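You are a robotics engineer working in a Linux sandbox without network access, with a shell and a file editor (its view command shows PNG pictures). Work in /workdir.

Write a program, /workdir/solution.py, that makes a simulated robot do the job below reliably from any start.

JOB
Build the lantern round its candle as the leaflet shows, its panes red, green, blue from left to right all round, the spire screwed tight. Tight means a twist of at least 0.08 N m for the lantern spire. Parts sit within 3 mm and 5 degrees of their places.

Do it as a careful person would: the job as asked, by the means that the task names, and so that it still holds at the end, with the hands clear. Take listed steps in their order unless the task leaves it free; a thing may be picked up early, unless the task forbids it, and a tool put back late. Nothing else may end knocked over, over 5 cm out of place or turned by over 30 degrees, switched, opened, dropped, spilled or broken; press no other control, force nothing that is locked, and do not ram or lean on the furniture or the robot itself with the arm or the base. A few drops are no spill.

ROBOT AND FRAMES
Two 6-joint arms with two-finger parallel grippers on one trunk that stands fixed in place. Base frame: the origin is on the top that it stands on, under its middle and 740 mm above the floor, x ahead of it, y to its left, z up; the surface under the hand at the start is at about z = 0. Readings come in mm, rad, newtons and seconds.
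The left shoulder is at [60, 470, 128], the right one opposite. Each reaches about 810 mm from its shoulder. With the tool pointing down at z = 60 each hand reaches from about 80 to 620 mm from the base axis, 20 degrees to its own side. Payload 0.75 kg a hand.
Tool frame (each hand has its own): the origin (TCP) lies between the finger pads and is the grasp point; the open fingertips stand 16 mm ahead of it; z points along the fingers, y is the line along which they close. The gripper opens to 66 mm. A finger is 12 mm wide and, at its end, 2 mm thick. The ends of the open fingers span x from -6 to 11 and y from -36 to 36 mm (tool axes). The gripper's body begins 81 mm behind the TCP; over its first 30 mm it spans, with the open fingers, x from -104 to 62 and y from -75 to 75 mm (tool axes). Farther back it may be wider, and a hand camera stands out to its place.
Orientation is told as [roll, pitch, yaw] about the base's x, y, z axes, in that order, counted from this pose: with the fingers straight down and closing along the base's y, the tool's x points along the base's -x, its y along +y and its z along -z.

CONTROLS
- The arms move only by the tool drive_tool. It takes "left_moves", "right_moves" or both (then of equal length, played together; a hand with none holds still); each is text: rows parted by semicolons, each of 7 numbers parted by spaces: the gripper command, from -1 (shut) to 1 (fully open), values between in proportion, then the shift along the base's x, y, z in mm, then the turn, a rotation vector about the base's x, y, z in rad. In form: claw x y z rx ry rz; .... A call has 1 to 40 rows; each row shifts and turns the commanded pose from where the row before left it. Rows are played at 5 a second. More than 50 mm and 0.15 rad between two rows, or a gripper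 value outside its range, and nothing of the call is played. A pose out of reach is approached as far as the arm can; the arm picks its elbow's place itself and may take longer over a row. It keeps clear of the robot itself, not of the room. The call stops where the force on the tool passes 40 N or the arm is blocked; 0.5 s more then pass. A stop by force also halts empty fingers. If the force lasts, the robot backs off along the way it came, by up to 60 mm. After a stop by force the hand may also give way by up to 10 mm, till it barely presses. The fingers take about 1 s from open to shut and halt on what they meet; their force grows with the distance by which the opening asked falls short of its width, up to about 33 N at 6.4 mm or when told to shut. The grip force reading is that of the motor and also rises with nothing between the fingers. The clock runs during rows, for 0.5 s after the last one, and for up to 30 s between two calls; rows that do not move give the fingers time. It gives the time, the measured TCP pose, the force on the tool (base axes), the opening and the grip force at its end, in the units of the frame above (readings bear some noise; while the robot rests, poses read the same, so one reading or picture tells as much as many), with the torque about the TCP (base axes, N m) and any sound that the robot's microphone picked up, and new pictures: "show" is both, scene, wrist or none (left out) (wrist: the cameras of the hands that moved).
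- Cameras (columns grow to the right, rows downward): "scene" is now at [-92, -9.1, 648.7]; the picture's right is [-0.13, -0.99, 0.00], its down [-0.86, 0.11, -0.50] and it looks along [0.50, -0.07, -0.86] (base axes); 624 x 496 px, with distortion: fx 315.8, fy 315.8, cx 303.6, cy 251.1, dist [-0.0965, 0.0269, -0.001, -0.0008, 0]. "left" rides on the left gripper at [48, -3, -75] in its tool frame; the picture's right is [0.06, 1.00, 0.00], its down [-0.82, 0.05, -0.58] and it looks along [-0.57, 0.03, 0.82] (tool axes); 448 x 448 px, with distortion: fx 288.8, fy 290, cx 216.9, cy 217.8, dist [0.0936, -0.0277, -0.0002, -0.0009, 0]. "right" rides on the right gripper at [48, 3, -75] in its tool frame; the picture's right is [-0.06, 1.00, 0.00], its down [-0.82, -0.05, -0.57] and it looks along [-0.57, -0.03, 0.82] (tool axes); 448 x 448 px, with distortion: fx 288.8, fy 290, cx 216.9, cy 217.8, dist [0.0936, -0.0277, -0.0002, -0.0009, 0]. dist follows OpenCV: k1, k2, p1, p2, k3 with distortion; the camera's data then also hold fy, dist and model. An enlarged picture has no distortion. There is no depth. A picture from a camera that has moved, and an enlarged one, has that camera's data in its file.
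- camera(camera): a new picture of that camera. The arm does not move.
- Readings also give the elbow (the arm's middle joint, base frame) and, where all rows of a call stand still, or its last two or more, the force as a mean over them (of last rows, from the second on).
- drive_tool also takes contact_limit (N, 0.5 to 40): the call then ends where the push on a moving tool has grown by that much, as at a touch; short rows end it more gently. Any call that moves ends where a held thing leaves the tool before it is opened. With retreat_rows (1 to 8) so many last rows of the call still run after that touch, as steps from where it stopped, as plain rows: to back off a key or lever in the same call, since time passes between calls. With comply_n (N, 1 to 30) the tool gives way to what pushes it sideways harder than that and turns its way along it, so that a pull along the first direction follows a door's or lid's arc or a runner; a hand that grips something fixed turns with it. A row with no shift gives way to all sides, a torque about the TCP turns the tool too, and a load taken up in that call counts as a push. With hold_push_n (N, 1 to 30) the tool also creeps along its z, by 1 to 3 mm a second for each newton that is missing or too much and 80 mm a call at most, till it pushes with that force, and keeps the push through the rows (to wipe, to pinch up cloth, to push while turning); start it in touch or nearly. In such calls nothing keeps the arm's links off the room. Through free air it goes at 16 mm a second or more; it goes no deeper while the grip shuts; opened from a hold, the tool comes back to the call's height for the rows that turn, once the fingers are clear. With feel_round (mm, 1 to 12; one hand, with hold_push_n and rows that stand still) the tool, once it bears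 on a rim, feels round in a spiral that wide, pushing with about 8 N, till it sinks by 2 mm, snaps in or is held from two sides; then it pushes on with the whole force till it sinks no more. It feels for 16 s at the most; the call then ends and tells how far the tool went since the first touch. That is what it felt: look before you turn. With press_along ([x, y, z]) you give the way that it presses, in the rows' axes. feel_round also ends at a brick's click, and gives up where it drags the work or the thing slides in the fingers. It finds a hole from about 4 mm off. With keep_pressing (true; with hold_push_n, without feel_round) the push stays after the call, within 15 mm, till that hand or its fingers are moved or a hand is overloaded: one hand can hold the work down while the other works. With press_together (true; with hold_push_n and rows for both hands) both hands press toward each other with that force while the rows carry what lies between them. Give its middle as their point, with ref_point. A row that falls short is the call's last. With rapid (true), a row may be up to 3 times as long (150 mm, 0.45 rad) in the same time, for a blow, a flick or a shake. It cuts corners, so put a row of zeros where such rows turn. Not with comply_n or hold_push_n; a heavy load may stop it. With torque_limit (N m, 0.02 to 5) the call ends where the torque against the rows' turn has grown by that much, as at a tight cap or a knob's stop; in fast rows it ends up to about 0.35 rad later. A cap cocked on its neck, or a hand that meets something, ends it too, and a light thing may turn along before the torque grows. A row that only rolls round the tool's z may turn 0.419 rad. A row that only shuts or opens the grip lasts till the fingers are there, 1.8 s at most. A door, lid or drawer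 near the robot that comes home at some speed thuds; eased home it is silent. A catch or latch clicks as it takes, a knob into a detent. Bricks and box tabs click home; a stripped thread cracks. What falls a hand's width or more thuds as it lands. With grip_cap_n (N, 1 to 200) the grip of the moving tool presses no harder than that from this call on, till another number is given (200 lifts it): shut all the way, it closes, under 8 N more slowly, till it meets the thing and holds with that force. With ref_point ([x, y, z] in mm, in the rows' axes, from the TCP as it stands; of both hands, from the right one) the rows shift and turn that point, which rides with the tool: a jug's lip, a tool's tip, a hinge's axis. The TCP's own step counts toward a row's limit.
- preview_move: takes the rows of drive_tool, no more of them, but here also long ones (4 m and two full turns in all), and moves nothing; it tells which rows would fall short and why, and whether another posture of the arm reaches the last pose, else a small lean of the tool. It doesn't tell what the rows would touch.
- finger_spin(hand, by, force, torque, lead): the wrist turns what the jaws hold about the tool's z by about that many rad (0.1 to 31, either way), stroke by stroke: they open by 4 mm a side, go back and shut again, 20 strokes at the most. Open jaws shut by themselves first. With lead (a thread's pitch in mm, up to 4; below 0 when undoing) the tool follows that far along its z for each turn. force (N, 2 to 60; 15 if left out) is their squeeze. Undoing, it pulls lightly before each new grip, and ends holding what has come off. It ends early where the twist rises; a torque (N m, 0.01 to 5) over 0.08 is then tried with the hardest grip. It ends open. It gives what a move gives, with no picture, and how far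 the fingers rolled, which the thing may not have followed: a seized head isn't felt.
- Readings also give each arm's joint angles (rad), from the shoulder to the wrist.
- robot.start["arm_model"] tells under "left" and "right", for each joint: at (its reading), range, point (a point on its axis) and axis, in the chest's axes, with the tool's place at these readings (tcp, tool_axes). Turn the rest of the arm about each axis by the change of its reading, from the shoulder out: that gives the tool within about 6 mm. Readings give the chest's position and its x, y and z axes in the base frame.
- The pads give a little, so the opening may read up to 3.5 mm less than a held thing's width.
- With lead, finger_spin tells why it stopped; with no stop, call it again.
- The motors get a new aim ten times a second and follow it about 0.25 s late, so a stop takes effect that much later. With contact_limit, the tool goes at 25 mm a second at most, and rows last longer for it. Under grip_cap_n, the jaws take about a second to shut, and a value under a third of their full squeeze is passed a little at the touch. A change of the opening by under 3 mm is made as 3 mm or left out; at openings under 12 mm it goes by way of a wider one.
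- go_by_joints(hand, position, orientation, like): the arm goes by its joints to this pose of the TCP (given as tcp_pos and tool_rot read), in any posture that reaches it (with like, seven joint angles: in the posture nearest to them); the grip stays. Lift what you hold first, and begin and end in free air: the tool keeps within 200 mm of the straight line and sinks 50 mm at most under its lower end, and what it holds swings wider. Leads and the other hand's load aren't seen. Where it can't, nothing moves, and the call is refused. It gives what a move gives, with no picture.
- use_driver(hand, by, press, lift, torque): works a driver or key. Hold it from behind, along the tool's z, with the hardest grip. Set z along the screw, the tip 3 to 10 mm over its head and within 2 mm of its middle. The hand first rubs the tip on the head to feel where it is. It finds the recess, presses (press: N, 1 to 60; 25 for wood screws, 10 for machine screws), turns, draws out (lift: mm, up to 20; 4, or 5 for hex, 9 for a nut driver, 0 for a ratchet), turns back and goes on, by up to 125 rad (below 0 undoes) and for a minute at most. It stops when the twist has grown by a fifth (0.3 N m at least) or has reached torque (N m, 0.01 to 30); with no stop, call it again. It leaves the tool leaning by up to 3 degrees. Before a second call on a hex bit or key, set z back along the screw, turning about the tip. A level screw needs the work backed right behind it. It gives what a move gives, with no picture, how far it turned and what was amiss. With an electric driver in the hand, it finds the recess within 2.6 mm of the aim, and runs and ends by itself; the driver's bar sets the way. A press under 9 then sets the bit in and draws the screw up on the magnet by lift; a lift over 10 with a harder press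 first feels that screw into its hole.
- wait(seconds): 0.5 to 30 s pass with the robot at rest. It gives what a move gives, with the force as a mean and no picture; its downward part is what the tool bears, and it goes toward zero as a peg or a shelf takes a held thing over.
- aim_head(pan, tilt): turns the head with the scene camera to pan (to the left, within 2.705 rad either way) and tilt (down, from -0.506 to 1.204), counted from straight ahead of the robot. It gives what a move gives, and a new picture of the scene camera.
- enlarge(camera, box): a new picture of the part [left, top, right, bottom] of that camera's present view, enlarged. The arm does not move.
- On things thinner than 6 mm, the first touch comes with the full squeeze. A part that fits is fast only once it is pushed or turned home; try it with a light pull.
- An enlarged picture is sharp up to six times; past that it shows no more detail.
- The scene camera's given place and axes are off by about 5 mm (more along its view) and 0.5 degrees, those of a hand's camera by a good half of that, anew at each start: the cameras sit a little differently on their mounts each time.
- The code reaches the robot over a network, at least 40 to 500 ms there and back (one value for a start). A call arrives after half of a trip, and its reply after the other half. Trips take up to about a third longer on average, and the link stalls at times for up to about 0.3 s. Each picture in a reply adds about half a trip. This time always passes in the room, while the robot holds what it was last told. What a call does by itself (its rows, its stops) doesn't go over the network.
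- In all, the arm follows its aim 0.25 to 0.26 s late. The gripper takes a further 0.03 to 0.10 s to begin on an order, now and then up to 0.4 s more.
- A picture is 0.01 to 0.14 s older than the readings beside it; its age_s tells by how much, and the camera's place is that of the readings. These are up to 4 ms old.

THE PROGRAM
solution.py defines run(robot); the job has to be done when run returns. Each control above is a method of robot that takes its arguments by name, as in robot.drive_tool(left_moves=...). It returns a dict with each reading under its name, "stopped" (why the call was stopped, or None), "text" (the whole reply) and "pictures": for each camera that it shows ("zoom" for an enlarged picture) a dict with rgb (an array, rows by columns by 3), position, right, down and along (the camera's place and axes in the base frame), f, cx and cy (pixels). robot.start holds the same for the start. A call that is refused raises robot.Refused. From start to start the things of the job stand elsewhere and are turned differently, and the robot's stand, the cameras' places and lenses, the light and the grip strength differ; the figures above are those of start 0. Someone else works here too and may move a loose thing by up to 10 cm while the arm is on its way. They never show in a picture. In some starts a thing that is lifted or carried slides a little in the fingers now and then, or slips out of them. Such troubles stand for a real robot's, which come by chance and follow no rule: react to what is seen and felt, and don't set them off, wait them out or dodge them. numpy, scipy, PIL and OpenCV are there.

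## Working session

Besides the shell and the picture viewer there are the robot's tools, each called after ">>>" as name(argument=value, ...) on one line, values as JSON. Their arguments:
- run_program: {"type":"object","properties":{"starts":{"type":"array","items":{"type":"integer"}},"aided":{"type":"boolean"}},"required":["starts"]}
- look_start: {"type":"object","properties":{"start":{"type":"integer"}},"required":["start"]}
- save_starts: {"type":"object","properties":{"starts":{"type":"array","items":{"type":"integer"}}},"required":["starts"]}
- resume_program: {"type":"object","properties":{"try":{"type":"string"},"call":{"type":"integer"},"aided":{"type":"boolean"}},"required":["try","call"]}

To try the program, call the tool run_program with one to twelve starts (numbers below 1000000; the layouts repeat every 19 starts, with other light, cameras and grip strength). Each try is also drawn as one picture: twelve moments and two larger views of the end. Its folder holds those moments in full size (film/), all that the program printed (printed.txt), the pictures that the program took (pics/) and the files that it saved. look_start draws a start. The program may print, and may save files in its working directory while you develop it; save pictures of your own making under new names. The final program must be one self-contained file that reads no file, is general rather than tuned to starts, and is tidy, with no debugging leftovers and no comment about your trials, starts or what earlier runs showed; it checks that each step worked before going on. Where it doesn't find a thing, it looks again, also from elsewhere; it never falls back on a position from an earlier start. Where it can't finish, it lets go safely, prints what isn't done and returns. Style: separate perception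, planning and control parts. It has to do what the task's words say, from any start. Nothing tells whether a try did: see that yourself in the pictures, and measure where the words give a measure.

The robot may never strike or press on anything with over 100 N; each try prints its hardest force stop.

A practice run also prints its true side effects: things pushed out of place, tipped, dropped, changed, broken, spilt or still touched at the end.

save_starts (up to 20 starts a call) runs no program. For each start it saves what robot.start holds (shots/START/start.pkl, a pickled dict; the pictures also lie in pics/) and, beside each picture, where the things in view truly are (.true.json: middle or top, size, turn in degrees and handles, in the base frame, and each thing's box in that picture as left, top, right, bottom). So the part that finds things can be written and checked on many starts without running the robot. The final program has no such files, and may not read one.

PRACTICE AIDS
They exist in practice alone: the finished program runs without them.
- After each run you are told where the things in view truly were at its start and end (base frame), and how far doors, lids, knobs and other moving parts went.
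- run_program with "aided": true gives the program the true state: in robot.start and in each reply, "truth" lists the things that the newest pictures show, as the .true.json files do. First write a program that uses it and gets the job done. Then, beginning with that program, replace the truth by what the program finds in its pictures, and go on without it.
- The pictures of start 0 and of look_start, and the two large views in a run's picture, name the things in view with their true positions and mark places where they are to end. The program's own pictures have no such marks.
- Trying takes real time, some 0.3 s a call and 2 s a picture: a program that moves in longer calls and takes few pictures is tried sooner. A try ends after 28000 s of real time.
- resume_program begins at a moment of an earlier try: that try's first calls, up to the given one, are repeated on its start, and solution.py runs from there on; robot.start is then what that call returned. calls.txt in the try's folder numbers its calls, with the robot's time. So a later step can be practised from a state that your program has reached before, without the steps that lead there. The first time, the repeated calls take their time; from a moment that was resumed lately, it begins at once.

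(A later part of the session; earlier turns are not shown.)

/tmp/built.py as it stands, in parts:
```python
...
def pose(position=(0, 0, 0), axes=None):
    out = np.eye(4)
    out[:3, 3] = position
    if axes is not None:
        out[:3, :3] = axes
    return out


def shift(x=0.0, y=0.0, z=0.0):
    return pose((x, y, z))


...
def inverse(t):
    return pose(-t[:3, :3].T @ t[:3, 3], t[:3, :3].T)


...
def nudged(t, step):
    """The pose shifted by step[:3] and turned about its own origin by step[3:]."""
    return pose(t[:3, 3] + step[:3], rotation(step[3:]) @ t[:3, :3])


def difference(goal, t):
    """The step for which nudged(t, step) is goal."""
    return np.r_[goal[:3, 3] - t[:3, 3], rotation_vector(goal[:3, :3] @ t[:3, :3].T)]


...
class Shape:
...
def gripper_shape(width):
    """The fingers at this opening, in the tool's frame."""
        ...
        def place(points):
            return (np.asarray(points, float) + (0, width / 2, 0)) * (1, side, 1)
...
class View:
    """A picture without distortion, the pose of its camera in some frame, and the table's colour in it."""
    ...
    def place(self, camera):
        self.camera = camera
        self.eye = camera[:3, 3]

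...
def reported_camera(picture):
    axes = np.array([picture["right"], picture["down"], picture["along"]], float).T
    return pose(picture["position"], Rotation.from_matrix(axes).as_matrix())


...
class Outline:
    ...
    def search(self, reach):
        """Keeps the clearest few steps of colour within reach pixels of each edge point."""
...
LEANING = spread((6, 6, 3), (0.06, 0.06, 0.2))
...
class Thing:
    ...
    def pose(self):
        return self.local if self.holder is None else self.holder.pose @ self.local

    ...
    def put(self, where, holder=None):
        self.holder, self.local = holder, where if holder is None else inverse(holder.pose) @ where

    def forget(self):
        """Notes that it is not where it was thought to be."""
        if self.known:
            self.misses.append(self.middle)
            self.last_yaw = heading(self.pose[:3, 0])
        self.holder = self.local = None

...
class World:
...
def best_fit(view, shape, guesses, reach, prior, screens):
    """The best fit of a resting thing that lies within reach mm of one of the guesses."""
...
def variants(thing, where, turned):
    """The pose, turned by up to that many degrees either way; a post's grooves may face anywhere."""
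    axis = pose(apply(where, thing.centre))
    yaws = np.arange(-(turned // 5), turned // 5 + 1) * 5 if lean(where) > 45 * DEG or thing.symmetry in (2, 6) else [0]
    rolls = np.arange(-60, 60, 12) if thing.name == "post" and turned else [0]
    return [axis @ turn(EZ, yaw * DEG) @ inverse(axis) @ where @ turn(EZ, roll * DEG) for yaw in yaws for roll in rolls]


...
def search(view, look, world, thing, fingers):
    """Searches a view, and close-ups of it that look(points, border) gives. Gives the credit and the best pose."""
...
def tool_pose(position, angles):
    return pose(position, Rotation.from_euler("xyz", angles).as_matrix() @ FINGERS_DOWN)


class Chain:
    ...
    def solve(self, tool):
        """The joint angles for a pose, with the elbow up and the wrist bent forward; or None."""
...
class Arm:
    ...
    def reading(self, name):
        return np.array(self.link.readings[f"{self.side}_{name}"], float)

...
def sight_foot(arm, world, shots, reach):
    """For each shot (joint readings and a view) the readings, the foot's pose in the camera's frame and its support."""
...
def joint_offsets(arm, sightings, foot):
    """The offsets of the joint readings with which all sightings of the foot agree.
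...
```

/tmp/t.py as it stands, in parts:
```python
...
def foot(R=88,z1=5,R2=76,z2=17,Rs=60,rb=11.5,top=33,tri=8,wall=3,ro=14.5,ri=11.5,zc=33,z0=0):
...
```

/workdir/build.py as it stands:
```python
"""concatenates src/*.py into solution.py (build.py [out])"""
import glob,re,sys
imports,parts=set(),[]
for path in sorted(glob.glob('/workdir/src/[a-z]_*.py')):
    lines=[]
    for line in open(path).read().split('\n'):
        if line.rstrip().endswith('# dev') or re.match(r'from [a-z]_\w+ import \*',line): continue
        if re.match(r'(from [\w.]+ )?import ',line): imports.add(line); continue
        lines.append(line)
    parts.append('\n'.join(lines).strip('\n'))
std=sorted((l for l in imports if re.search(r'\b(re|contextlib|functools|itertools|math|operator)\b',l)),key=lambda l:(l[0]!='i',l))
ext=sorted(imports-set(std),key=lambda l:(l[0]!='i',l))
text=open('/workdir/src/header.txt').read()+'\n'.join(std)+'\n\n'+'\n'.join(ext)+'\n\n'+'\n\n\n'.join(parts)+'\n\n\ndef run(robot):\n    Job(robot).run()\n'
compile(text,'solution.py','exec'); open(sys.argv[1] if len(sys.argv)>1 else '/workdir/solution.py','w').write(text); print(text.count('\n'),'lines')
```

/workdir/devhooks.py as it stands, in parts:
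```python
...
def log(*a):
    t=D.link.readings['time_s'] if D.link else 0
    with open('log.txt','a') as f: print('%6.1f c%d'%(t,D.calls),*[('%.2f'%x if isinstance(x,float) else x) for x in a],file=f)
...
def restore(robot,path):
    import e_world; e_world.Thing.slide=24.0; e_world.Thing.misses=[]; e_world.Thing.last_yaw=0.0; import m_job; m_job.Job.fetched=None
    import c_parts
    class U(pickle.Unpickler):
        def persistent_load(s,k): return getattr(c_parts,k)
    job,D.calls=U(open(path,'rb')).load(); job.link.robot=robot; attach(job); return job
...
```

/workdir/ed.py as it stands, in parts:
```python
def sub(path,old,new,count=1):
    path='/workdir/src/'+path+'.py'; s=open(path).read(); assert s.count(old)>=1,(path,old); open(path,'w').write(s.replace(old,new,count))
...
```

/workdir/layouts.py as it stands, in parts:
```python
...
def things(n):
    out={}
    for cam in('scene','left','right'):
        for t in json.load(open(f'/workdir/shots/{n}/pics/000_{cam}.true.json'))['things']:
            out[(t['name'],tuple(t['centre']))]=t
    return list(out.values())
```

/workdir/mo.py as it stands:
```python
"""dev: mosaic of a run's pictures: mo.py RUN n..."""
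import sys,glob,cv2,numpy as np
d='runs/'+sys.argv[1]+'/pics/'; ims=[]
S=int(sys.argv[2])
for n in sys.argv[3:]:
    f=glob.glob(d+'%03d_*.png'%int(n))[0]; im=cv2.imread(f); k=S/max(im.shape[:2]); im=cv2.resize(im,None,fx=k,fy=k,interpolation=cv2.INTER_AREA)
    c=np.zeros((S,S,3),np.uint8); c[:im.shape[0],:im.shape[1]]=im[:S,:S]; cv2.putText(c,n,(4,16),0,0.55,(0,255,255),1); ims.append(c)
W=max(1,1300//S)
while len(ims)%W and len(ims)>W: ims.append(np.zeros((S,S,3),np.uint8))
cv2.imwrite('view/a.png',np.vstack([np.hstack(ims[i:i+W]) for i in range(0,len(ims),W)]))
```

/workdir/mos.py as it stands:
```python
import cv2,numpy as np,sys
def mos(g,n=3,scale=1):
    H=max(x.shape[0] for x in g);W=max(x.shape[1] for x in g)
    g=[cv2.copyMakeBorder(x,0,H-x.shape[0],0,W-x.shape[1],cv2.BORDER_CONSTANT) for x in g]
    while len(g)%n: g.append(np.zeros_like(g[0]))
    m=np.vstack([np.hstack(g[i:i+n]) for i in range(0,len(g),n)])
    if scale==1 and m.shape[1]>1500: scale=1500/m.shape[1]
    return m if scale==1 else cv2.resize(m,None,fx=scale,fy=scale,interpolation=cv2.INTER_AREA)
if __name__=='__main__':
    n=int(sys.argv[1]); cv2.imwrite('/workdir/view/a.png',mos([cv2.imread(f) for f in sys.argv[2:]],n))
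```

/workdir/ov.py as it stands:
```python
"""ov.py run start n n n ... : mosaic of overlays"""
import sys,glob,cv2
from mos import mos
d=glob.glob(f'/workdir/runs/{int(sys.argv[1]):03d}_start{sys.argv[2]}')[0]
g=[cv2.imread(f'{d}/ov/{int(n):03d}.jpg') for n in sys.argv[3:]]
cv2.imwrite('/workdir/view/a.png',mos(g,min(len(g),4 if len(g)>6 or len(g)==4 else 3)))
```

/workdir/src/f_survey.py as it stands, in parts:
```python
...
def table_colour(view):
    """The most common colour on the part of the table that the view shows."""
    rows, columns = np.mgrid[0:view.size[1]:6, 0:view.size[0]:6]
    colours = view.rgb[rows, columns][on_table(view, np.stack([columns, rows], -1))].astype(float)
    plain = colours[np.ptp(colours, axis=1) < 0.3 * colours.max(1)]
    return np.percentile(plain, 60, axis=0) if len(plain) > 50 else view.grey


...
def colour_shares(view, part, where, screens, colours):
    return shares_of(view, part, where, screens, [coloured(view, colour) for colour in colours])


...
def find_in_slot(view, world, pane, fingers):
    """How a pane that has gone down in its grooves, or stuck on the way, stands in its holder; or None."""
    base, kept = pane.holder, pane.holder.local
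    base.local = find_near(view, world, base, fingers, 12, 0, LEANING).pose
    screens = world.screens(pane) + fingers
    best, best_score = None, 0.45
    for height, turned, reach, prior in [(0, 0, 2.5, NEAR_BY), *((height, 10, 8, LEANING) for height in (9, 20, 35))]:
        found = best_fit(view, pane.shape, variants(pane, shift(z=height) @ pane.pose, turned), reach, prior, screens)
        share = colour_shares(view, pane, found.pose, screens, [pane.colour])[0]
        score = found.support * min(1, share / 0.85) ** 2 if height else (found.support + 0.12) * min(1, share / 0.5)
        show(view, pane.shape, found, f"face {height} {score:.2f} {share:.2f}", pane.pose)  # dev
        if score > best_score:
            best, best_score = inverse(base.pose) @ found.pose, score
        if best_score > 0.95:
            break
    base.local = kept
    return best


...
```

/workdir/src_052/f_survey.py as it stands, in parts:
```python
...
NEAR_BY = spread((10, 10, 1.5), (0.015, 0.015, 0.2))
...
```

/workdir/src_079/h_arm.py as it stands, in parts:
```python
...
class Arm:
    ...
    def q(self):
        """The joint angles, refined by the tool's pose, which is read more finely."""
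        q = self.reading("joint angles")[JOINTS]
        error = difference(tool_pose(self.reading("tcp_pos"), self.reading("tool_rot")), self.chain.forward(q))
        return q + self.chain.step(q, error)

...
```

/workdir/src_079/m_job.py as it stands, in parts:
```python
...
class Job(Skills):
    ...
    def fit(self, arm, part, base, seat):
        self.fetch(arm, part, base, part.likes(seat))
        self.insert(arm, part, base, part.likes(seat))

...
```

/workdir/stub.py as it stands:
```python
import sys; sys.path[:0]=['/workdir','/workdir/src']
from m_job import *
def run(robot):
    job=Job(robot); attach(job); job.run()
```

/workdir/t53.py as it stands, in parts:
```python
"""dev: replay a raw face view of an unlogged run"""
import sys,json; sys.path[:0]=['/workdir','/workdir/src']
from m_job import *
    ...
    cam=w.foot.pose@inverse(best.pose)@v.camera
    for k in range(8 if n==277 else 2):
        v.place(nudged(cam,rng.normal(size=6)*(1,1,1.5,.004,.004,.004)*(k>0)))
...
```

```bash
cd /workdir && grep -h "face 0" runs/08[01]_*/log.txt | awk '{for(i=1;i<=NF;i++) if($i=="face"){print $(i+2)}}' | sort -n | tr '\n' ' '; echo; grep -h -A3 "face 0 0\.[0-8]" runs/08[01]_*/log.txt | cut -c1-150 | head -30; sed -n '/^def show/,/^def /p' devhooks.py
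```

```text
0.54 0.80 1.04 1.05 1.09 1.10 1.10 1.10 1.10 1.10 1.10 1.10 1.11 1.11 1.11 1.11 1.11 1.11 1.11 1.11 1.11 1.11 1.11 1.11 1.11 1.12 1.12 1.12 1.12 1.12 1.12 1.12 1.12 1.12 1.12 1.12 1.12 1.12 1.12 1.12 1.12 1.12 1.12 1.12 1.12 1.12 1.12 1.12 1.12 1.12 1.12 1.12 1.12 1.12 1.12 1.12 1.12 1.12 1.12 1.12 1.12 1.12 1.12 1.12 1.12 1.12 
 526.4 c267 [65] face 0 0.54 0.59 sup 1.00 n 55 [ 0.14  0.75 -0.19 -0.01 -0.18  0.35]
 526.4 c267 [66] face 9 0.24 0.52 sup 0.63 n 139 [ 5.67 -6.81  7.65 -0.63  1.53  1.32]
 526.4 c267 [67] face 20 0.14 0.56 sup 0.31 n 51 [-11.58   3.38  20.13  -0.29  -1.26  10.35]
 526.4 c267 [68] face 35 0.14 0.50 sup 0.42 n 72 [ 2.94  6.96 36.71  1.79 -0.95  0.26]
--
 647.6 c348 [84] face 0 0.80 0.95 sup 0.68 n 57 [0.1  0.5  0.17 0.   0.02 0.17]
 647.6 c348 [85] face 9 0.71 0.95 sup 0.71 n 75 [-4.64 -0.52  5.08 -0.18  1.82 -0.45]
 647.6 c348 [86] face 20 0.50 0.90 sup 0.50 n 99 [-11.73   1.77  20.67  -0.93   1.89 -17.74]
 647.6 c348 [87] face 35 0.14 0.54 sup 0.35 n 53 [ 9.66 -9.07 33.74 -3.21  0.42  9.34]
def show(view,shape,found,tag,before=None,screens=()):
    import dev
    from a_geometry import difference
    D.n+=1
    log(f'[{D.n}]',tag,'sup %.2f n %d'%(found.support,found.count),'' if before is None else difference(found.pose,before)*DD)
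    os.makedirs('ov',exist_ok=True)
    im=dev.overlay(view,[(shape,found.pose)],1.25,screens); cv2.putText(im,f'{D.n} {tag} {found.support:.2f}',(4,16),0,0.5,(255,255,255),2)
    cv2.imwrite(f'ov/{D.n:03d}.jpg',im)
    pickle.dump(dict(rgb=cv2.imencode('.png',view.rgb)[1],f=view.f,cx=view.cx,cy=view.cy,camera=view.camera,found=found.pose,before=before,tag=tag,
        tools=[(a.pose,a.width) for a in D.job.arms],things=[(t.name,t.pose if t.known else None,t.local,('arm',D.job.arms.index(t.holder)) if t.holder in D.job.arms else None if t.holder is None else D.job.world.things.index(t.holder)) for t in D.job.world.things]),open(f'ov/{D.n:03d}.pkl','wb'))
class Counting:
    def __init__(s,robot): s._r=robot; s.start=robot.start; s.Refused=robot.Refused
    def __getattr__(s,name):
        if name.startswith('__'): raise AttributeError(name)
        f=getattr(s._r,name)
        def g(**kw):
            r=f(**kw); D.calls+=1
            if r.get("stopped") and "asked for" not in r["stopped"]: log('STOPPED',name,r['stopped'])
            if r.get('sound'): log('SOUND',name,r['sound'])
            return r
        return g
def attach(job):
```

```bash
cd /workdir && cp -r src src_082 && python - <<'EOF'
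from ed import *
sub('src/f_survey.py','''    for height, turned, reach, prior in [(0, 0, 2.5, NEAR_BY), *((height, 10, 8, LEANING) for height in (9, 20, 35))]:
        found = best_fit(view, pane.shape, variants(pane, shift(z=height) @ pane.pose, turned), reach, prior, screens)
        share = colour_shares(view, pane, found.pose, screens, [pane.colour])[0]
''','''    for height in (0, 9, 20, 35):
        if height:
            found = best_fit(view, pane.shape, variants(pane, shift(z=height) @ pane.pose, 10), 8, LEANING, screens)
        else:
            fits = [fit([view], pane.shape, pane.pose @ shift(y=aside), NEAR_BY, 1.2, screens) for aside in range(-2, 3)]
            found = max(fits, key=lambda found: found.support)
        share = colour_shares(view, pane, found.pose, screens, [pane.colour])[0]
''')
EOF
cat ed.py | head -12; sed -i 's/range(8 if n==277 else 2)/range(8 if n==277 else 2)/' t53.py; python t53.py 2>&1 | cut -c1-100 | grep -v -- "->"
cat > t54.py <<'EOF'
"""dev: find_in_slot on all stored face views"""
import sys,glob,pickle,re; sys.path[:0]=['/workdir','/workdir/src']
from m_job import *
import f_survey
out=[]
f_survey.show=lambda v,s,f,tag,b: out.append(tag[5:]+' s%.2f'%f.support)
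def load(p):
    d=pickle.load(open(p,'rb')); w=World()
    for t,(n,ps,local,h) in zip(w.things,d['things']):
        t.local=ps if isinstance(h,tuple) else local; t.holder=None if h is None or isinstance(h,tuple) else w.things[h]
    return d,w,View(dict(rgb=cv2.imdecode(d['rgb'],1),f=d['f'],cx=d['cx'],cy=d['cy']),d['camera'])
rng=np.random.default_rng(1); scores=[]
for logf in sorted(glob.glob('runs/079_*/log.txt')+glob.glob('runs/08[01]_*/log.txt')):
    for n in re.findall(r'\[(\d+)\] face 0 ',open(logf).read()):
        d,w,v=load(logf[:-7]+f'ov/{int(n):03d}.pkl'); v.grey=table_colour(v)
        p=w.things[[t.known and np.allclose(t.pose,d['before']) for t in w.things].index(True)]; tool,width=d['tools'][1]; fingers=[(gripper_shape(width),tool,1.0)]
        cam=v.camera.copy()
        for k in range(3):
            out.clear(); v.place(nudged(cam,rng.normal(size=6)*(1,1,1.5,.004,.004,.004)*(k>0)))
            loc=find_in_slot(v,w,p,fingers); e=None if loc is None else np.abs(difference(loc,p.local)[:3]).max()
            scores.append((float(out[0].split()[1]),e or 99))
            if e is None or e>2.3 or scores[-1][0]<0.95: print(logf[5:18],n,k,e and round(e,1),out)
s=np.array(scores); print(len(s),np.percentile(s[:,0],[0,2,5,50]),np.percentile(s[:,1],[50,95,98]))
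EOF
python t54.py | cut -c1-170
```

```text
def sub(path,old,new,count=1):
    path='/workdir/src/'+path+'.py'; s=open(path).read(); assert s.count(old)>=1,(path,old); open(path,'w').write(s.replace(old,new,count))
def between(path,start,end,new):
    """replaces from start up to (not including) end; end None = to the end of the file"""
    path='/workdir/src/'+path+'.py'; s=open(path).read(); a=s.index(start); b=len(s) if end is None else s.index(end,a+1); open(path,'w').write(s[:a]+new+s[b:])
1.8145050048433973 [-13.35  15.45   2.02   3.44   3.16  -2.06]
277 frame 0.8979898553447312 [ 1.9 -1.7 -1.3 -1.4 -0.5 -1. ]
     face 0 0.79 0.88 sup 0.67 n 56 [ 0.3 -0.5  0.3  0.  -0.2 -0. ]
     face 9 0.79 0.80 sup 0.89 n 102 [-4.2 -1.4  6.1 -0.1 -0.6 -0.1]
     face 20 0.51 0.88 sup 0.51 n 119 [-4.3  2.4 12.5  0.  -0.1 -9.4]
     face 35 0.16 0.57 sup 0.36 n 73 [-1.  -6.8 36.  -0.5 -0.9 -0. ]
     face 0 0.79 0.88 sup 0.67 n 57 [ 0.3 -0.4  0.3  0.  -0.2 -0. ]
     face 9 0.79 0.80 sup 0.89 n 102 [-4.2 -1.4  6.1 -0.1 -0.6 -0.1]
     face 20 0.51 0.88 sup 0.51 n 120 [-4.3  2.4 12.4  0.1 -0.2 -9.4]
     face 35 0.15 0.54 sup 0.37 n 65 [ 0.8 -6.4 35.4 -0.6 -0.3  5.1]
     face 0 0.79 0.88 sup 0.67 n 57 [ 0.3 -0.5  0.3  0.  -0.3 -0. ]
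     face 9 0.79 0.80 sup 0.89 n 102 [-4.2 -1.4  6.  -0.1 -0.6 -0.1]
     face 20 0.50 0.88 sup 0.50 n 118 [-4.3  2.4 12.4  0.1 -0.2 -9.5]
     face 35 0.15 0.55 sup 0.37 n 65 [ 0.6 -6.5 35.6 -0.6 -0.2  5.1]
     face 0 1.11 0.86 sup 0.99 n 86 [-1.3 -0.8  0.8  0.   0.5  0.1]
     face 0 0.79 0.88 sup 0.67 n 57 [ 0.3 -0.4  0.3  0.  -0.2 -0. ]
     face 9 0.79 0.80 sup 0.89 n 102 [-4.2 -1.4  6.  -0.1 -0.6 -0.1]
     face 20 0.52 0.88 sup 0.52 n 122 [-4.3  2.4 12.4  0.1 -0.2 -9.5]
     face 35 0.14 0.54 sup 0.35 n 63 [ 0.6 -6.6 35.7 -0.6 -0.4  5.1]
     face 0 1.12 0.86 sup 1.00 n 86 [-1.3 -0.7  0.8  0.   0.5  0.1]
     face 0 1.11 0.86 sup 0.99 n 86 [-1.3 -0.9  0.8  0.   0.5  0.1]
     face 0 0.79 0.89 sup 0.67 n 56 [ 0.3 -0.5  0.3  0.  -0.3 -0. ]
     face 9 0.80 0.80 sup 0.89 n 102 [-4.2 -1.4  6.1 -0.1 -0.6 -0.1]
     face 20 0.51 0.87 sup 0.51 n 119 [-4.2  2.3 12.5 -0.  -0.1 -9.3]
     face 35 0.16 0.57 sup 0.36 n 73 [-0.6 -6.7 35.8 -0.5 -1.   0.1]
2.1226412791549762 [-18.36  16.12   1.27   2.99   2.19  -2.04]
300 frame 0.9010922330097095 [ 2.8 -2.8  0.2 -1.7 -1.3 -0.9]
     face 0 1.12 0.85 sup 1.00 n 87 [-0.9 -0.2  0.6 -0.2  0.  -0. ]
     face 0 1.12 0.86 sup 1.00 n 86 [-0.9 -0.3  0.6 -0.2  0.  -0. ]
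079_start1002 2 0 4.5 ['0 0.20 0.91 s0.08', '9 0.78 0.92 s0.78', '20 0.54 0.96 s0.54', '35 0.23 0.72 s0.32']
079_start1002 2 1 7.1 ['0 0.40 0.90 s0.28', '9 0.61 0.92 s0.61', '20 0.54 0.96 s0.54', '35 0.25 0.71 s0.35']
079_start1002 2 2 4.5 ['0 0.23 0.90 s0.11', '9 0.78 0.92 s0.78', '20 0.54 0.96 s0.54', '35 0.29 0.76 s0.37']
079_start1002 10 0 2.8 ['0 0.81 0.97 s0.69', '9 0.75 0.93 s0.75', '20 0.46 0.69 s0.69', '35 0.37 0.63 s0.68']
079_start1002 10 1 2.8 ['0 0.79 0.96 s0.67', '9 0.74 0.91 s0.74', '20 0.25 0.67 s0.40', '35 0.39 0.65 s0.67']
079_start1002 10 2 2.7 ['0 0.81 0.94 s0.69', '9 0.74 0.91 s0.74', '20 0.40 0.67 s0.63', '35 0.38 0.63 s0.69']
081_start1016 55 1 2.4 ['0 1.12 0.51 s1.00']
081_start1016 55 2 2.4 ['0 1.12 0.51 s1.00']
081_start1018 84 0 0.6 ['0 0.79 0.95 s0.67', '9 0.71 0.95 s0.71', '20 0.42 0.75 s0.54', '35 0.13 0.54 s0.33']
081_start1018 84 2 6.0 ['0 0.80 0.95 s0.68', '9 0.90 0.92 s0.90', '20 0.38 0.74 s0.51', '35 0.13 0.52 s0.34']
204 [0.2  0.79 1.04 1.12] [1.04 1.84 2.78]Traceback (most recent call last):
  File "<stdin>", line 2, in <module>
  File "/workdir/ed.py", line 2, in sub
    path='/workdir/src/'+path+'.py'; s=open(path).read(); assert s.count(old)>=1,(path,old); open(path,'w').write(s.replace(old,new,count))
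                                       ~~~~^^^^^^
FileNotFoundError: [Errno 2] No such file or directory: '/workdir/src/src/f_survey.py.py'
```

```bash
cd /workdir && python - <<'EOF'
from ed import *
sub('f_survey','''    for height, turned, reach, prior in [(0, 0, 2.5, NEAR_BY), *((height, 10, 8, LEANING) for height in (9, 20, 35))]:
        found = best_fit(view, pane.shape, variants(pane, shift(z=height) @ pane.pose, turned), reach, prior, screens)
        share = colour_shares(view, pane, found.pose, screens, [pane.colour])[0]
''','''    for height in (0, 9, 20, 35):
        if height:
            found = best_fit(view, pane.shape, variants(pane, shift(z=height) @ pane.pose, 10), 8, LEANING, screens)
        else:
            fits = [fit([view], pane.shape, pane.pose @ shift(y=y), NEAR_BY, 1.2, screens) for y in range(-2, 3)]
            found = max(fits, key=lambda found: found.support)
        share = colour_shares(view, pane, found.pose, screens, [pane.colour])[0]
''')
EOF
python t53.py 2>&1 | cut -c1-100 | grep -v -- "->"; python t54.py | cut -c1-170
```

```text
1.8145050048433973 [-13.35  15.45   2.02   3.44   3.16  -2.06]
277 frame 0.8979898553447312 [ 1.9 -1.7 -1.3 -1.4 -0.5 -1. ]
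     face 0 1.12 0.88 sup 1.00 n 86 [-1.4 -0.1  0.8  0.1  0.5  0.1]
     face 0 1.12 0.88 sup 1.00 n 87 [-1.4  0.1  0.8  0.   0.5  0.1]
     face 0 1.12 0.88 sup 1.00 n 87 [-1.4 -0.   0.8  0.   0.5  0.1]
     face 0 1.12 0.87 sup 1.00 n 86 [-1.4 -0.3  0.8  0.1  0.5  0.1]
     face 0 1.12 0.88 sup 1.00 n 87 [-1.4  0.   0.8  0.   0.5  0.1]
     face 0 1.12 0.88 sup 1.00 n 86 [-1.4 -0.2  0.8  0.1  0.5  0.1]
     face 0 1.12 0.88 sup 1.00 n 86 [-1.4 -0.3  0.8  0.1  0.5  0.1]
     face 0 1.12 0.88 sup 1.00 n 87 [-1.4 -0.1  0.8  0.   0.5  0.1]
2.1226412791549762 [-18.36  16.12   1.27   2.99   2.19  -2.04]
300 frame 0.9010922330097095 [ 2.8 -2.8  0.2 -1.7 -1.3 -0.9]
     face 0 1.12 0.85 sup 1.00 n 86 [-0.9  0.   0.5 -0.2  0.   0. ]
     face 0 1.12 0.86 sup 1.00 n 87 [-1.  -0.   0.6 -0.2  0.  -0. ]
079_start1002 2 0 4.5 ['0 0.40 0.89 s0.28', '9 0.78 0.92 s0.78', '20 0.54 0.96 s0.54', '35 0.23 0.72 s0.32']
079_start1002 2 1 7.1 ['0 0.36 0.91 s0.24', '9 0.61 0.92 s0.61', '20 0.54 0.96 s0.54', '35 0.25 0.71 s0.35']
079_start1002 2 2 4.5 ['0 0.40 0.88 s0.28', '9 0.78 0.92 s0.78', '20 0.54 0.96 s0.54', '35 0.29 0.76 s0.37']
079_start1002 10 0 2.9 ['0 0.81 0.94 s0.69', '9 0.75 0.93 s0.75', '20 0.46 0.69 s0.69', '35 0.37 0.63 s0.68']
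079_start1002 10 1 2.8 ['0 0.80 0.93 s0.68', '9 0.74 0.91 s0.74', '20 0.25 0.67 s0.40', '35 0.39 0.65 s0.67']
079_start1002 10 2 2.7 ['0 0.81 0.96 s0.69', '9 0.74 0.91 s0.74', '20 0.40 0.67 s0.63', '35 0.38 0.63 s0.69']
204 [0.36 0.81 1.09 1.12] [0.83 1.58 2.77]
```

```bash
cd /workdir && grep -E "\[(8|9|10|11)\]|seated" runs/079_start1002/log.txt | head -8 | cut -c1-140; python ov.py 079 1002 9 10
```

```text
 649.6 c248   seated pane [-6.05  2.42 35.13  0.75 -0.63 -0.21]
 681.1 c265 [8] held pane sup 0.98 n 166 [-0.99 -0.7  -3.44 -0.62  1.1  -0.35]
 694.1 c271 [9] foot sup 0.94 n 1517 [ 3.51  2.64  2.36  0.67 -0.24 -0.42]
 694.1 c272 [10] face 0 0.81 0.94 sup 0.69 n 57 [ 2.04 -0.6  -2.89 -2.08 -1.99 -0.15]
 694.1 c272 [11] face 9 0.75 0.92 sup 0.75 n 82 [ 2.07 -4.1   6.07 -0.84 -0.44  0.26]
 694.1 c272   seated pane [ 2.04 -0.6  -2.89 -2.08 -1.99 -0.15]
 745.8 c298   seated roof [-1.64 -0.16 -3.65 -0.48  0.53  0.32]
```

View /workdir/view/a.png

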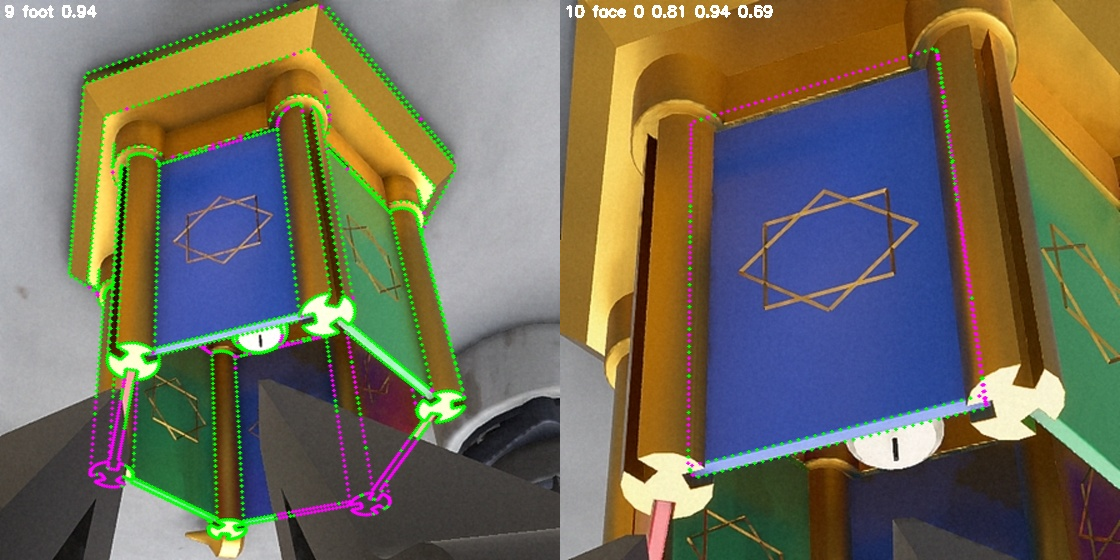

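```bash
cd /workdir && for s in 1037 1035; do ls runs/087_start$s/pics | grep scene.png | tr '\n' ' '; echo; done; cat src/i_calibration.py; python mo.py 087_start1029 320 220 221 222 225 229 232 238 239 243 245 248 252
```

```text
000_scene.png 006_scene.png 008_scene.png 015_scene.png 018_scene.png 021_scene.png 024_scene.png 027_scene.png 115_scene.png 
000_scene.png 007_scene.png 009_scene.png 016_scene.png 018_scene.png 021_scene.png 023_scene.png 026_scene.png 
from h_arm import *
from scipy.optimize import least_squares
# =============================================================================
# Perception: where the hand and its camera truly are
# =============================================================================


def camera_mount(view, width):
    """The camera's pose in the tool's frame and its support, from a view of the fingers placed at the nominal one."""
    fingers, along = gripper_shape(width), view.camera[:3, 2]
    fingers.solids = []
    guesses = best_guesses(view, fingers, [pose(depth * along) for depth in np.arange(-10.5, 11, 1.5)], 12,
                           grain=0.6, count=3, normal=along)
    fits = [fit([view], fingers, guess, spread(3.0, 0.003), 2, anchor=np.eye(4)) for guess in guesses]
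    found = max(fits, key=lambda found: found.support)
    log("  fingers", found.support, found.pose[:3, 3])  # dev
    return inverse(found.pose) @ view.camera, found.support


def sight_foot(arm, world, shots, reach):
    """For each shot (joint readings and a view) the readings, the foot's pose in the camera's frame and its support."""
    sightings = []
    for q, view in shots:
        view.place(arm.tool_at(q) @ arm.mount)
        fingers = gripper_shape(arm.width), arm.tool_at(q), 1.0
        found = find_near(view, world, world.foot, [fingers], reach, 10, spread(20, 0.1))
        sightings.append((q, inverse(view.camera) @ found.pose, found.support))
    return sightings


def joint_offsets(arm, sightings, foot):
    """The offsets of the joint readings with which all sightings of the foot agree.

    Also gives the foot's pose and the worst misfit in mm.
    """
    def foot_pose(x):
        return nudged(foot, np.r_[x[6:8], 0, 0, 0, x[8]])

    def misfits(x):
        return np.array([difference(arm.chain.forward(q + x[:6]) @ arm.mount @ seen, foot_pose(x)) * LEVER
                         for q, seen, _ in sightings])

    doubt = np.array([0.02, 0.02, 0.03, 0.04, 0.04, 0.06, 6.0, 6.0, 0.03])
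    x = least_squares(lambda x: np.r_[misfits(x).ravel() / 0.6, x / doubt], np.zeros(9), x_scale=doubt).x
    return x[:6], foot_pose(x), np.abs(misfits(x)).max()
```

View /workdir/view/a.png

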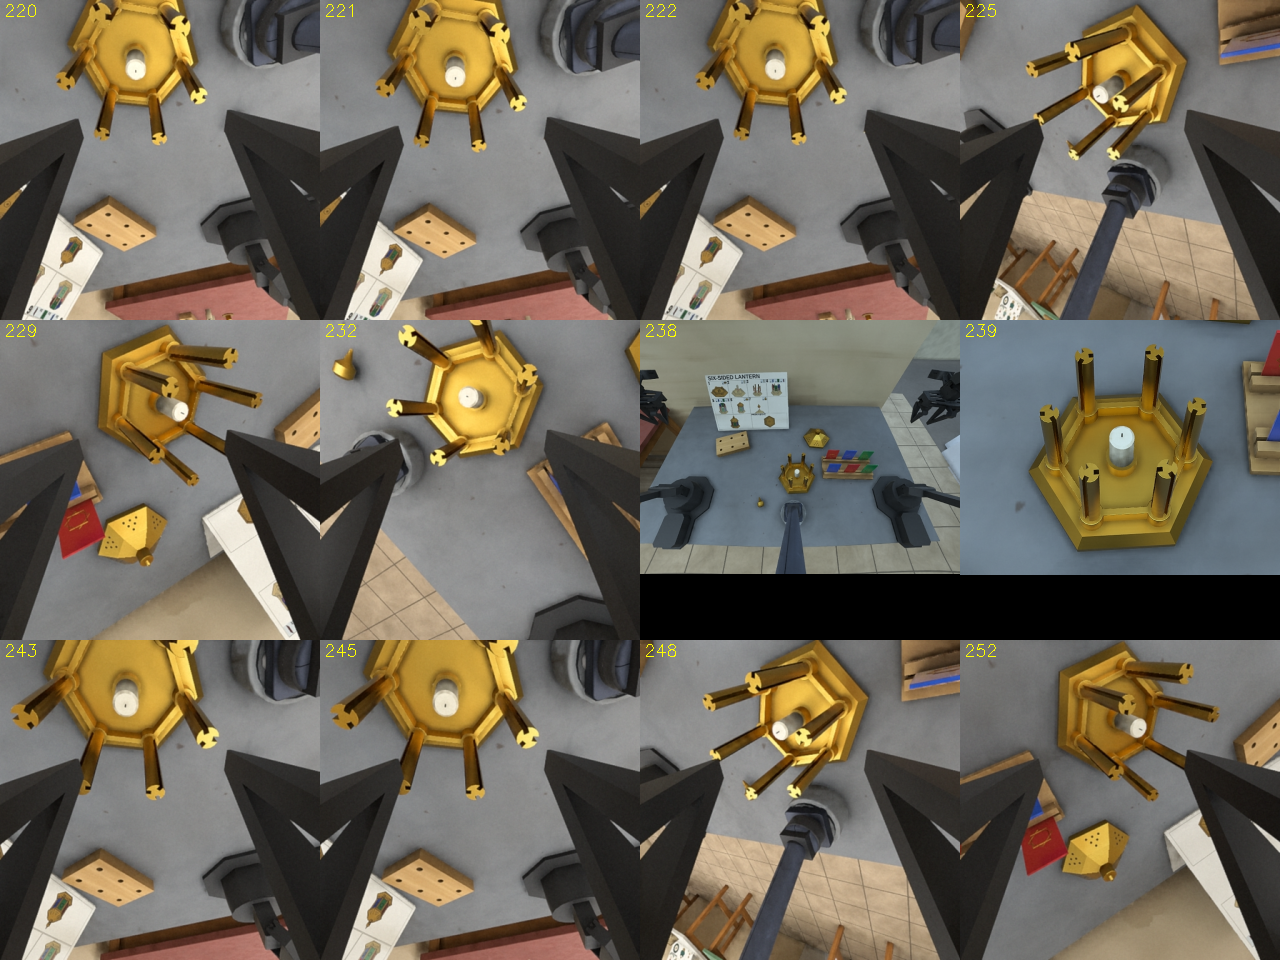

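```bash
cd /workdir
python lint.py && cp stub.py solution.py
```

```text
2602 lines
unused: []
unknown attributes: set()
long lines: []
```

>>> run_program(starts=[1029,1037])

```text
start 1029: the program ran to its end; ended at 838 s after 465 calls; force stops 0; side effects: none; picture: runs/088_start1029/film.png
truly, at the start (base frame, mm): lantern foot middle [221.0, 96.0, 17.0], turned -167.0 degrees; candle stub middle [207.0, 435.0, 30.0], turned -115.0 degrees; lantern post middle [305.0, 379.0, 66.0], turned 19.0 degrees; lantern post middle [325.0, 323.0, 66.0], turned 19.0 degrees; lantern post middle [344.0, 266.0, 66.0], turned 19.0 degrees; lantern post middle [362.0, 399.0, 66.0], turned 19.0 degrees; lantern post middle [381.0, 342.0, 66.0], turned 19.0 degrees; lantern post middle [401.0, 285.0, 66.0], turned 19.0 degrees; red pane middle [180.0, -262.0, 57.0], turned -92.0 degrees; green pane middle [247.0, -346.0, 57.0], turned -92.0 degrees; blue pane middle [183.0, -180.0, 57.0], turned -92.0 degrees; red pane middle [253.0, -182.0, 57.0], turned -92.0 degrees; green pane middle [177.0, -344.0, 57.0], turned -92.0 degrees; blue pane middle [250.0, -264.0, 57.0], turned -92.0 degrees; lantern roof middle [397.0, -127.0, 40.0], turned 174.0 degrees; lantern spire middle [49.0, 143.0, 14.0], turned -161.0 degrees
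truly, at the end (base frame, mm): lantern foot middle [165.0, -16.0, 17.0], turned -177.0 degrees; lantern post middle [111.0, 12.0, 73.0], turned -86.0 degrees; lantern post middle [219.0, -42.0, 73.0], turned -147.0 degrees; lantern post middle [169.0, -75.0, 73.0], turned -87.0 degrees; lantern post middle [161.0, 45.0, 73.0], turned -27.0 degrees; lantern post middle [215.0, 18.0, 73.0], turned 34.0 degrees; lantern post middle [115.0, -49.0, 73.0], turned -146.0 degrees; blue pane middle [193.0, -59.0, 80.0], turned -147.0 degrees; red pane middle [113.0, -19.0, 80.0], turned -86.0 degrees; green pane middle [142.0, -62.0, 80.0], turned -26.0 degrees; lantern roof middle [165.0, -16.0, 160.0], turned -177.0 degrees; lantern spire middle [165.0, -16.0, 212.0], turned 154.0 degrees; post block middle [353.0, 332.0, 13.0], turned -71.0 degrees; pane block middle [217.0, -263.0, 14.0], turned -92.0 degrees; leaflet middle [555.0, 242.0, 133.0], turned -88.0 degrees
The lantern is built.

start 1037: the program ran to its end; ended at 956 s after 477 calls; force stops 0; side effects: none; picture: runs/088_start1037/film.png
truly, at the start (base frame, mm): lantern foot middle [195.0, -107.0, 17.0], turned -5.0 degrees; candle stub middle [348.0, 356.0, 30.0], turned -104.0 degrees; lantern post middle [348.0, 149.0, 66.0], turned 6.0 degrees; lantern post middle [353.0, 89.0, 66.0], turned 6.0 degrees; lantern post middle [359.0, 29.0, 66.0], turned 6.0 degrees; lantern post middle [407.0, 155.0, 66.0], turned 6.0 degrees; lantern post middle [413.0, 95.0, 66.0], turned 6.0 degrees; lantern post middle [419.0, 35.0, 66.0], turned 6.0 degrees; red pane middle [297.0, -398.0, 57.0], turned -88.0 degrees; green pane middle [370.0, -477.0, 57.0], turned -88.0 degrees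; blue pane middle [294.0, -316.0, 57.0], turned -88.0 degrees; red pane middle [364.0, -313.0, 57.0], turned -88.0 degrees; green pane middle [300.0, -479.0, 57.0], turned -88.0 degrees; blue pane middle [367.0, -395.0, 57.0], turned -88.0 degrees; lantern roof middle [522.0, -295.0, 40.0], turned -152.0 degrees; lantern spire middle [193.0, 103.0, 14.0], turned -53.0 degrees
truly, at the end (base frame, mm): lantern foot middle [185.0, -35.0, 17.0], turned 4.0 degrees; candle stub middle [186.0, -35.0, 46.0], turned -69.0 degrees; lantern post middle [239.0, -61.0, 73.0], turned -146.0 degrees; lantern post middle [189.0, -94.0, 73.0], turned -86.0 degrees; lantern post middle [181.0, 25.0, 73.0], turned -26.0 degrees; lantern post middle [131.0, -8.0, 73.0], turned -86.0 degrees; lantern post middle [136.0, -68.0, 73.0], turned -26.0 degrees; green pane middle [214.0, -78.0, 80.0], turned 33.0 degrees; red pane middle [162.0, -81.0, 80.0], turned -26.0 degrees; green pane middle [157.0, 9.0, 80.0], turned -147.0 degrees; blue pane middle [134.0, -38.0, 80.0], turned -86.0 degrees; lantern roof middle [185.0, -34.0, 160.0], turned -118.0 degrees; lantern spire middle [185.0, -34.0, 212.0], turned -35.0 degrees; pane block middle [329.0, -396.0, 14.0], turned -88.0 degrees
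The lantern is built.
```

```bash
cd /workdir && grep -hE "calibrat|fingers" runs/088_start*/log.txt | cut -c1-140; echo; grep -h "calibrated" runs/08[01]_*/log.txt | sed 's/.*misfit//' | sort -n | tr '\n' ' '; echo; python - <<'EOF'
import re,glob
m=[]
for f in glob.glob('runs/08[018]_*/log.txt'):
    L=open(f).read().split('\n')
    for i,l in enumerate(L):
        if 'calibrated' in l:
            m.append(min(map(float,re.findall(r'\d\.\d+',L[i-1].split('calibration')[1]))))
print(sorted(m))
EOF
grep -h "face 0" runs/088_*/log.txt | awk '{print $6}' | tr '\n' ' '; python mo.py 087_start1037 320 $(ls runs/087_start1037/pics | grep png | cut -c1-3 | awk '$1>88 && $1<122' | head -8)
```

```text
  72.0 c27   fingers 1.00 [-1.88  0.9   5.72]
  72.0 c28   calibration [0.97]
  77.8 c31   calibration [0.97 0.92]
  85.6 c34   calibration [0.97 0.92 0.93]
  95.2 c37   calibration [0.97 0.92 0.93 0.99]
  95.2 c37 calibrated left [  9.91  -7.53   9.74 -17.61 -34.16 -16.24] misfit 1.10
 363.2 c188   fingers 1.00 [-0.19 -1.07 -2.82]
 363.2 c189   calibration [0.61]
 369.2 c192   calibration [0.91 0.88]
 377.5 c195   calibration [0.91 0.88 0.87]
 388.0 c198   calibration [0.91 0.88 0.87 0.88]
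 388.0 c198 calibrated right [ -1.45  -7.74  -2.2   60.03 -68.78  25.22] misfit 0.52
  79.3 c27   fingers 0.99 [-1.78  2.41 -1.31]
  79.3 c28   calibration [0.93]
  86.3 c31   calibration [0.93 0.88]
  95.0 c34   calibration [0.93 0.88 0.93]
 105.3 c37   calibration [0.93 0.88 0.93 0.98]
 105.3 c37 calibrated left [  7.02   9.07  -8.04 -63.61  44.7    4.38] misfit 0.88
 187.5 c73   fingers 1.00 [-0.74 -3.88  2.95]
 187.5 c74   calibration [0.96]
 194.7 c77   calibration [0.96 0.91]
 203.1 c80   calibration [0.96 0.91 0.94]
 213.4 c83   calibration [0.96 0.91 0.94 0.98]
 213.4 c83 calibrated right [-24.46  -8.07   9.87  87.87  21.1    0.88] misfit 1.20

 0.43  0.48  0.61  0.69  0.70  0.74  0.74  0.78  0.83  0.84  0.84  0.85  0.94  1.03  1.03  1.04  1.07  1.08  1.09  1.09  1.40  1.65 
[0.8, 0.83, 0.86, 0.87, 0.87, 0.87, 0.88, 0.89, 0.89, 0.89, 0.89, 0.89, 0.89, 0.89, 0.9, 0.9, 0.9, 0.9, 0.9, 0.9, 0.9, 0.91, 0.91, 0.91, 0.92, 0.92]
1.12 1.12 1.12 1.07 1.12 1.10 1.10 1.12 1.12 1.12 1.12 1.12 
```

View /workdir/view/a.png

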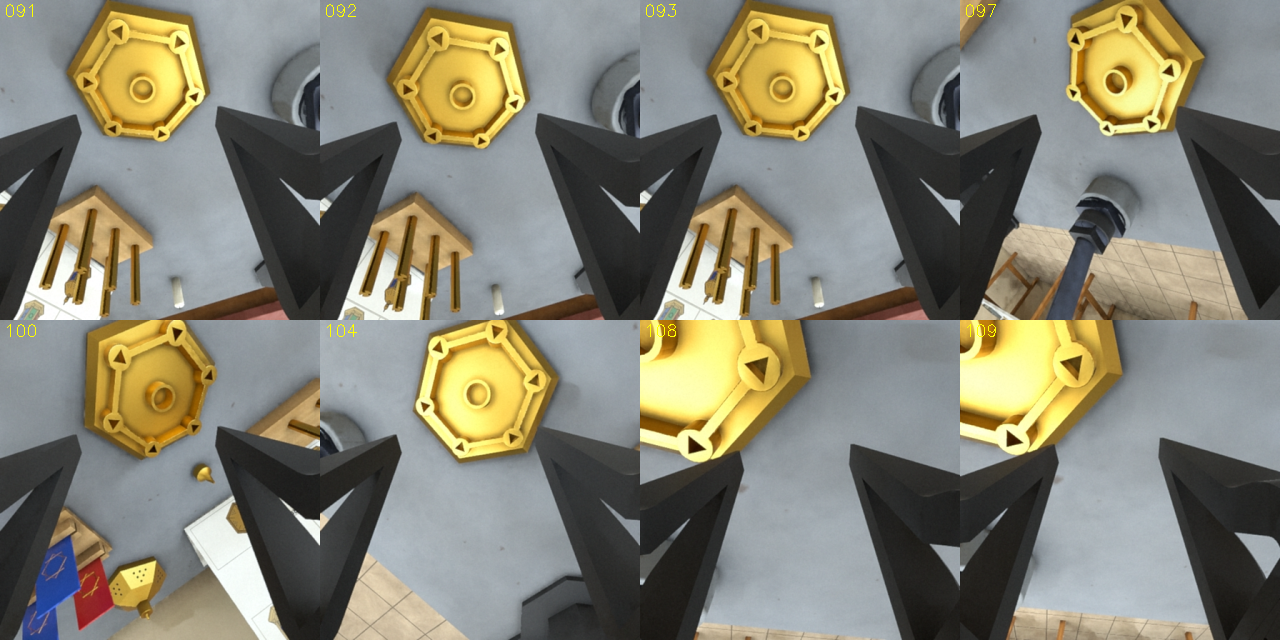

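```bash
cd /workdir && cat runs/087_start1029/pics/222_zoom.json | tr -d ' \n' | cut -c1-700; echo; cat res.py; sed -n '/^def checkpoint/,/^def /p' devhooks.py
```

```text
{"position":[148.3,-92.0,319.5],"right":[-0.959,0.2836,0.0007],"down":[0.2319,0.7825,0.5779],"along":[0.1634,0.5543,-0.8161],"f":301.3,"cx":216.9,"cy":218.1,"age_s":0.025}

"""dev: resume helpers"""
import sys; sys.path[:0]=['/workdir','/workdir/src']
from m_job import *
import m_job
def resumed(robot,path):
    job=restore(robot,'/workdir/runs/'+path); job.link.readings.update(robot.start)
    for a in job.arms: a.aim=None
    return job
def quiet():
    m_job.checkpoint=lambda *a:None
def try_undo(job):
    robot=job.link.robot; arm=job.nearest(job.world.roof.middle); spire=job.world.spire
    if not job.tight: return
    grasp=plan_grasp(job.planner(arm,[spire]),spire,[spire.pose]); arm.claw=claw_for(44); job.go(arm,spire.pose@backed_off(spire,grasp,15)); job.regrip_spire(arm)
    for tq in (0.08,0.08,0.1,0.2):
        r=robot.finger_spin(hand=arm.side,by=-0.6,torque=tq); print(tq,r['stopped'],r['fingers rolled'],r['strokes']); job.link.readings.update(r); arm.aim=None; arm.claw=1.0; print(job.regrip_spire(arm))
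def checkpoint(job,name):
    import c_parts
    robot=job.link.robot; job.link.robot=None
    class P(pickle.Pickler):
        def persistent_id(s,o):
            for k,v in vars(c_parts).items():
                if v is o and isinstance(o,c_parts.Shape): return k
    os.makedirs('ck',exist_ok=True)
    P(open(f'ck/{name}.pkl','wb')).dump((job,D.calls)); job.link.robot=robot; log('CHECKPOINT',name,'call',D.calls)
def restore(robot,path):
```

```bash
cd /workdir && cat > t55.py <<'EOF'
"""dev: replay a calibration of an unlogged run"""
import sys,json,pickle; sys.path[:0]=['/workdir','/workdir/src']
from m_job import *
class R: start={}; Refused=Exception
job=restore(R(),'/workdir/runs/088_start1029/ck/9.pkl'); arm=job.arms[1]; w=job.world
for p in w.panes:
    if p.holder is w.foot: p.forget()
true_offsets=arm.offsets.copy(); P=arm.link.readings['pictures']
j0=json.load(open('runs/088_start1029/pics/000_right.json'))
import glob
start=pickle.load(open('runs/088_start1029/ck/0.pkl','rb')) if 0 else None
def raw(n):
    j=json.load(open(f'runs/087_start1029/pics/{n}_zoom.json')); j['rgb']=cv2.imread(f'runs/087_start1029/pics/{n}_zoom.png')[...,::-1]; return View(j,reported_camera(j))
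last=[f for f in sorted(glob.glob('runs/088_start1029/pics/*_zoom.json'))]
mount=inverse(tool_pose(arm.reading('tcp_pos'),arm.reading('tool_rot')))@reported_camera(list(P.values())[-1]); print(mount[:3,3],arm.mount[:3,3])
foot0=w.foot.pose.copy(); rng=np.random.default_rng(0)
for trial in range(6):
    arm.offsets=np.zeros(6); surveyed=nudged(foot0,rng.normal(size=6)*(2,2,0,0,0,.01)); w.foot.put(surveyed); shots=[]
    for n in (222,225,229,232):
        v=raw(n); v=View(dict(rgb=v.rgb,f=v.f,cx=v.cx,cy=v.cy),v.camera,arm.grey); q=arm.chain.solve(v.camera@inverse(mount)); shots.append((q,v)); arm.link.readings['right_width']=66.0
        s=sight_foot(arm,w,shots,45/len(shots)**0.7)
        arm.offsets,where,misfit=joint_offsets(arm,s,surveyed); w.foot.put(where)
        print('  ',np.round([x[2] for x in s],2),np.round(arm.offsets*1000),round(misfit,1))
    print()
print(np.round(true_offsets*1000))
EOF
python t55.py 2>&1 | cut -c1-120
```

```text
[ 47.21   2.55 -75.74] [ 47.75   4.11 -72.94]
   [0.61] [  8.  10. -38.  41.  -2.  32.] 0.3
   [0.91 0.84] [ -1. -12.   2.  60. -66.  25.] 0.4
   [0.91 0.84 0.9 ] [  0. -10.  -1.  58. -67.  25.] 0.7
   [0.91 0.84 0.9  0.9 ] [ -1. -10.  -2.  59. -66.  22.] 0.9

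   [0.61] [  5.  12. -42.  41.  -2.  30.] 0.3
   [0.91 0.84] [ -3. -12.   1.  59. -66.  25.] 0.4
   [0.91 0.84 0.9 ] [ -3. -10.  -1.  58. -67.  25.] 0.7
   [0.91 0.84 0.9  0.9 ] [ -3.  -9.  -2.  59. -66.  22.] 0.8

   [0.65] [ 10.   7. -33.  47. -10.  22.] 0.2
   [0.91 0.84] [  5. -12.   2.  60. -66.  25.] 0.4
   [0.91 0.84 0.89] [  6. -11.  -1.  58. -67.  25.] 0.7
   [0.91 0.84 0.9  0.9 ] [  5. -10.  -1.  59. -66.  22.] 0.8

   [0.61] [  7.  12. -41.  41.  -2.  30.] 0.3
   [0.91 0.84] [ -1. -12.   1.  60. -66.  25.] 0.4
   [0.91 0.84 0.9 ] [  0. -10.  -1.  58. -67.  25.] 0.7
   [0.91 0.84 0.9  0.9 ] [ -1.  -9.  -2.  59. -66.  22.] 0.9

   [0.61] [  5.  11. -39.  41.  -3.  29.] 0.3
   [0.91 0.84] [ -3. -12.   2.  60. -66.  25.] 0.4
   [0.91 0.84 0.9 ] [ -2. -10.  -1.  58. -67.  25.] 0.7
   [0.91 0.84 0.9  0.9 ] [ -3. -10.  -2.  59. -66.  22.] 0.9

   [0.61] [ 11.   9. -37.  41.  -3.  32.] 0.3
   [0.91 0.84] [  2. -12.   2.  60. -66.  25.] 0.4
   [0.91 0.84 0.9 ] [  3. -11.  -1.  58. -67.  25.] 0.7
   [0.91 0.84 0.9  0.9 ] [  2. -10.  -1.  59. -66.  22.] 0.9

[ -1.  -8.  -2.  60. -69.  25.]
```

```bash
cd /workdir && python - <<'EOF'
import re,glob
bare,posts=[],[]
for f in sorted(glob.glob('runs/0[5-8][0-9]_*/log.txt')):
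    if f<'runs/052': continue
    L=open(f).read().split('\n'); has=False
    for i,l in enumerate(L):
        if '== set post 2' in l or '== slide in pane' in l: has=True
        m=re.search(r'calibration \[([\d.]+) ?\]',l)
        if m: (posts if has else bare).append(float(m.group(1)))
print(len(bare),sorted(bare)[:25]); print(len(posts),sorted(posts)[:25])
EOF
```

```text
77 [0.59, 0.73, 0.87, 0.87, 0.87, 0.87, 0.88, 0.9, 0.9, 0.91, 0.91, 0.91, 0.91, 0.91, 0.91, 0.92, 0.92, 0.92, 0.92, 0.93, 0.93, 0.93, 0.93, 0.93, 0.93]
15 [0.49, 0.58, 0.61, 0.8, 0.84, 0.84, 0.85, 0.85, 0.86, 0.87, 0.87, 0.87, 0.87, 0.87, 0.91]
```

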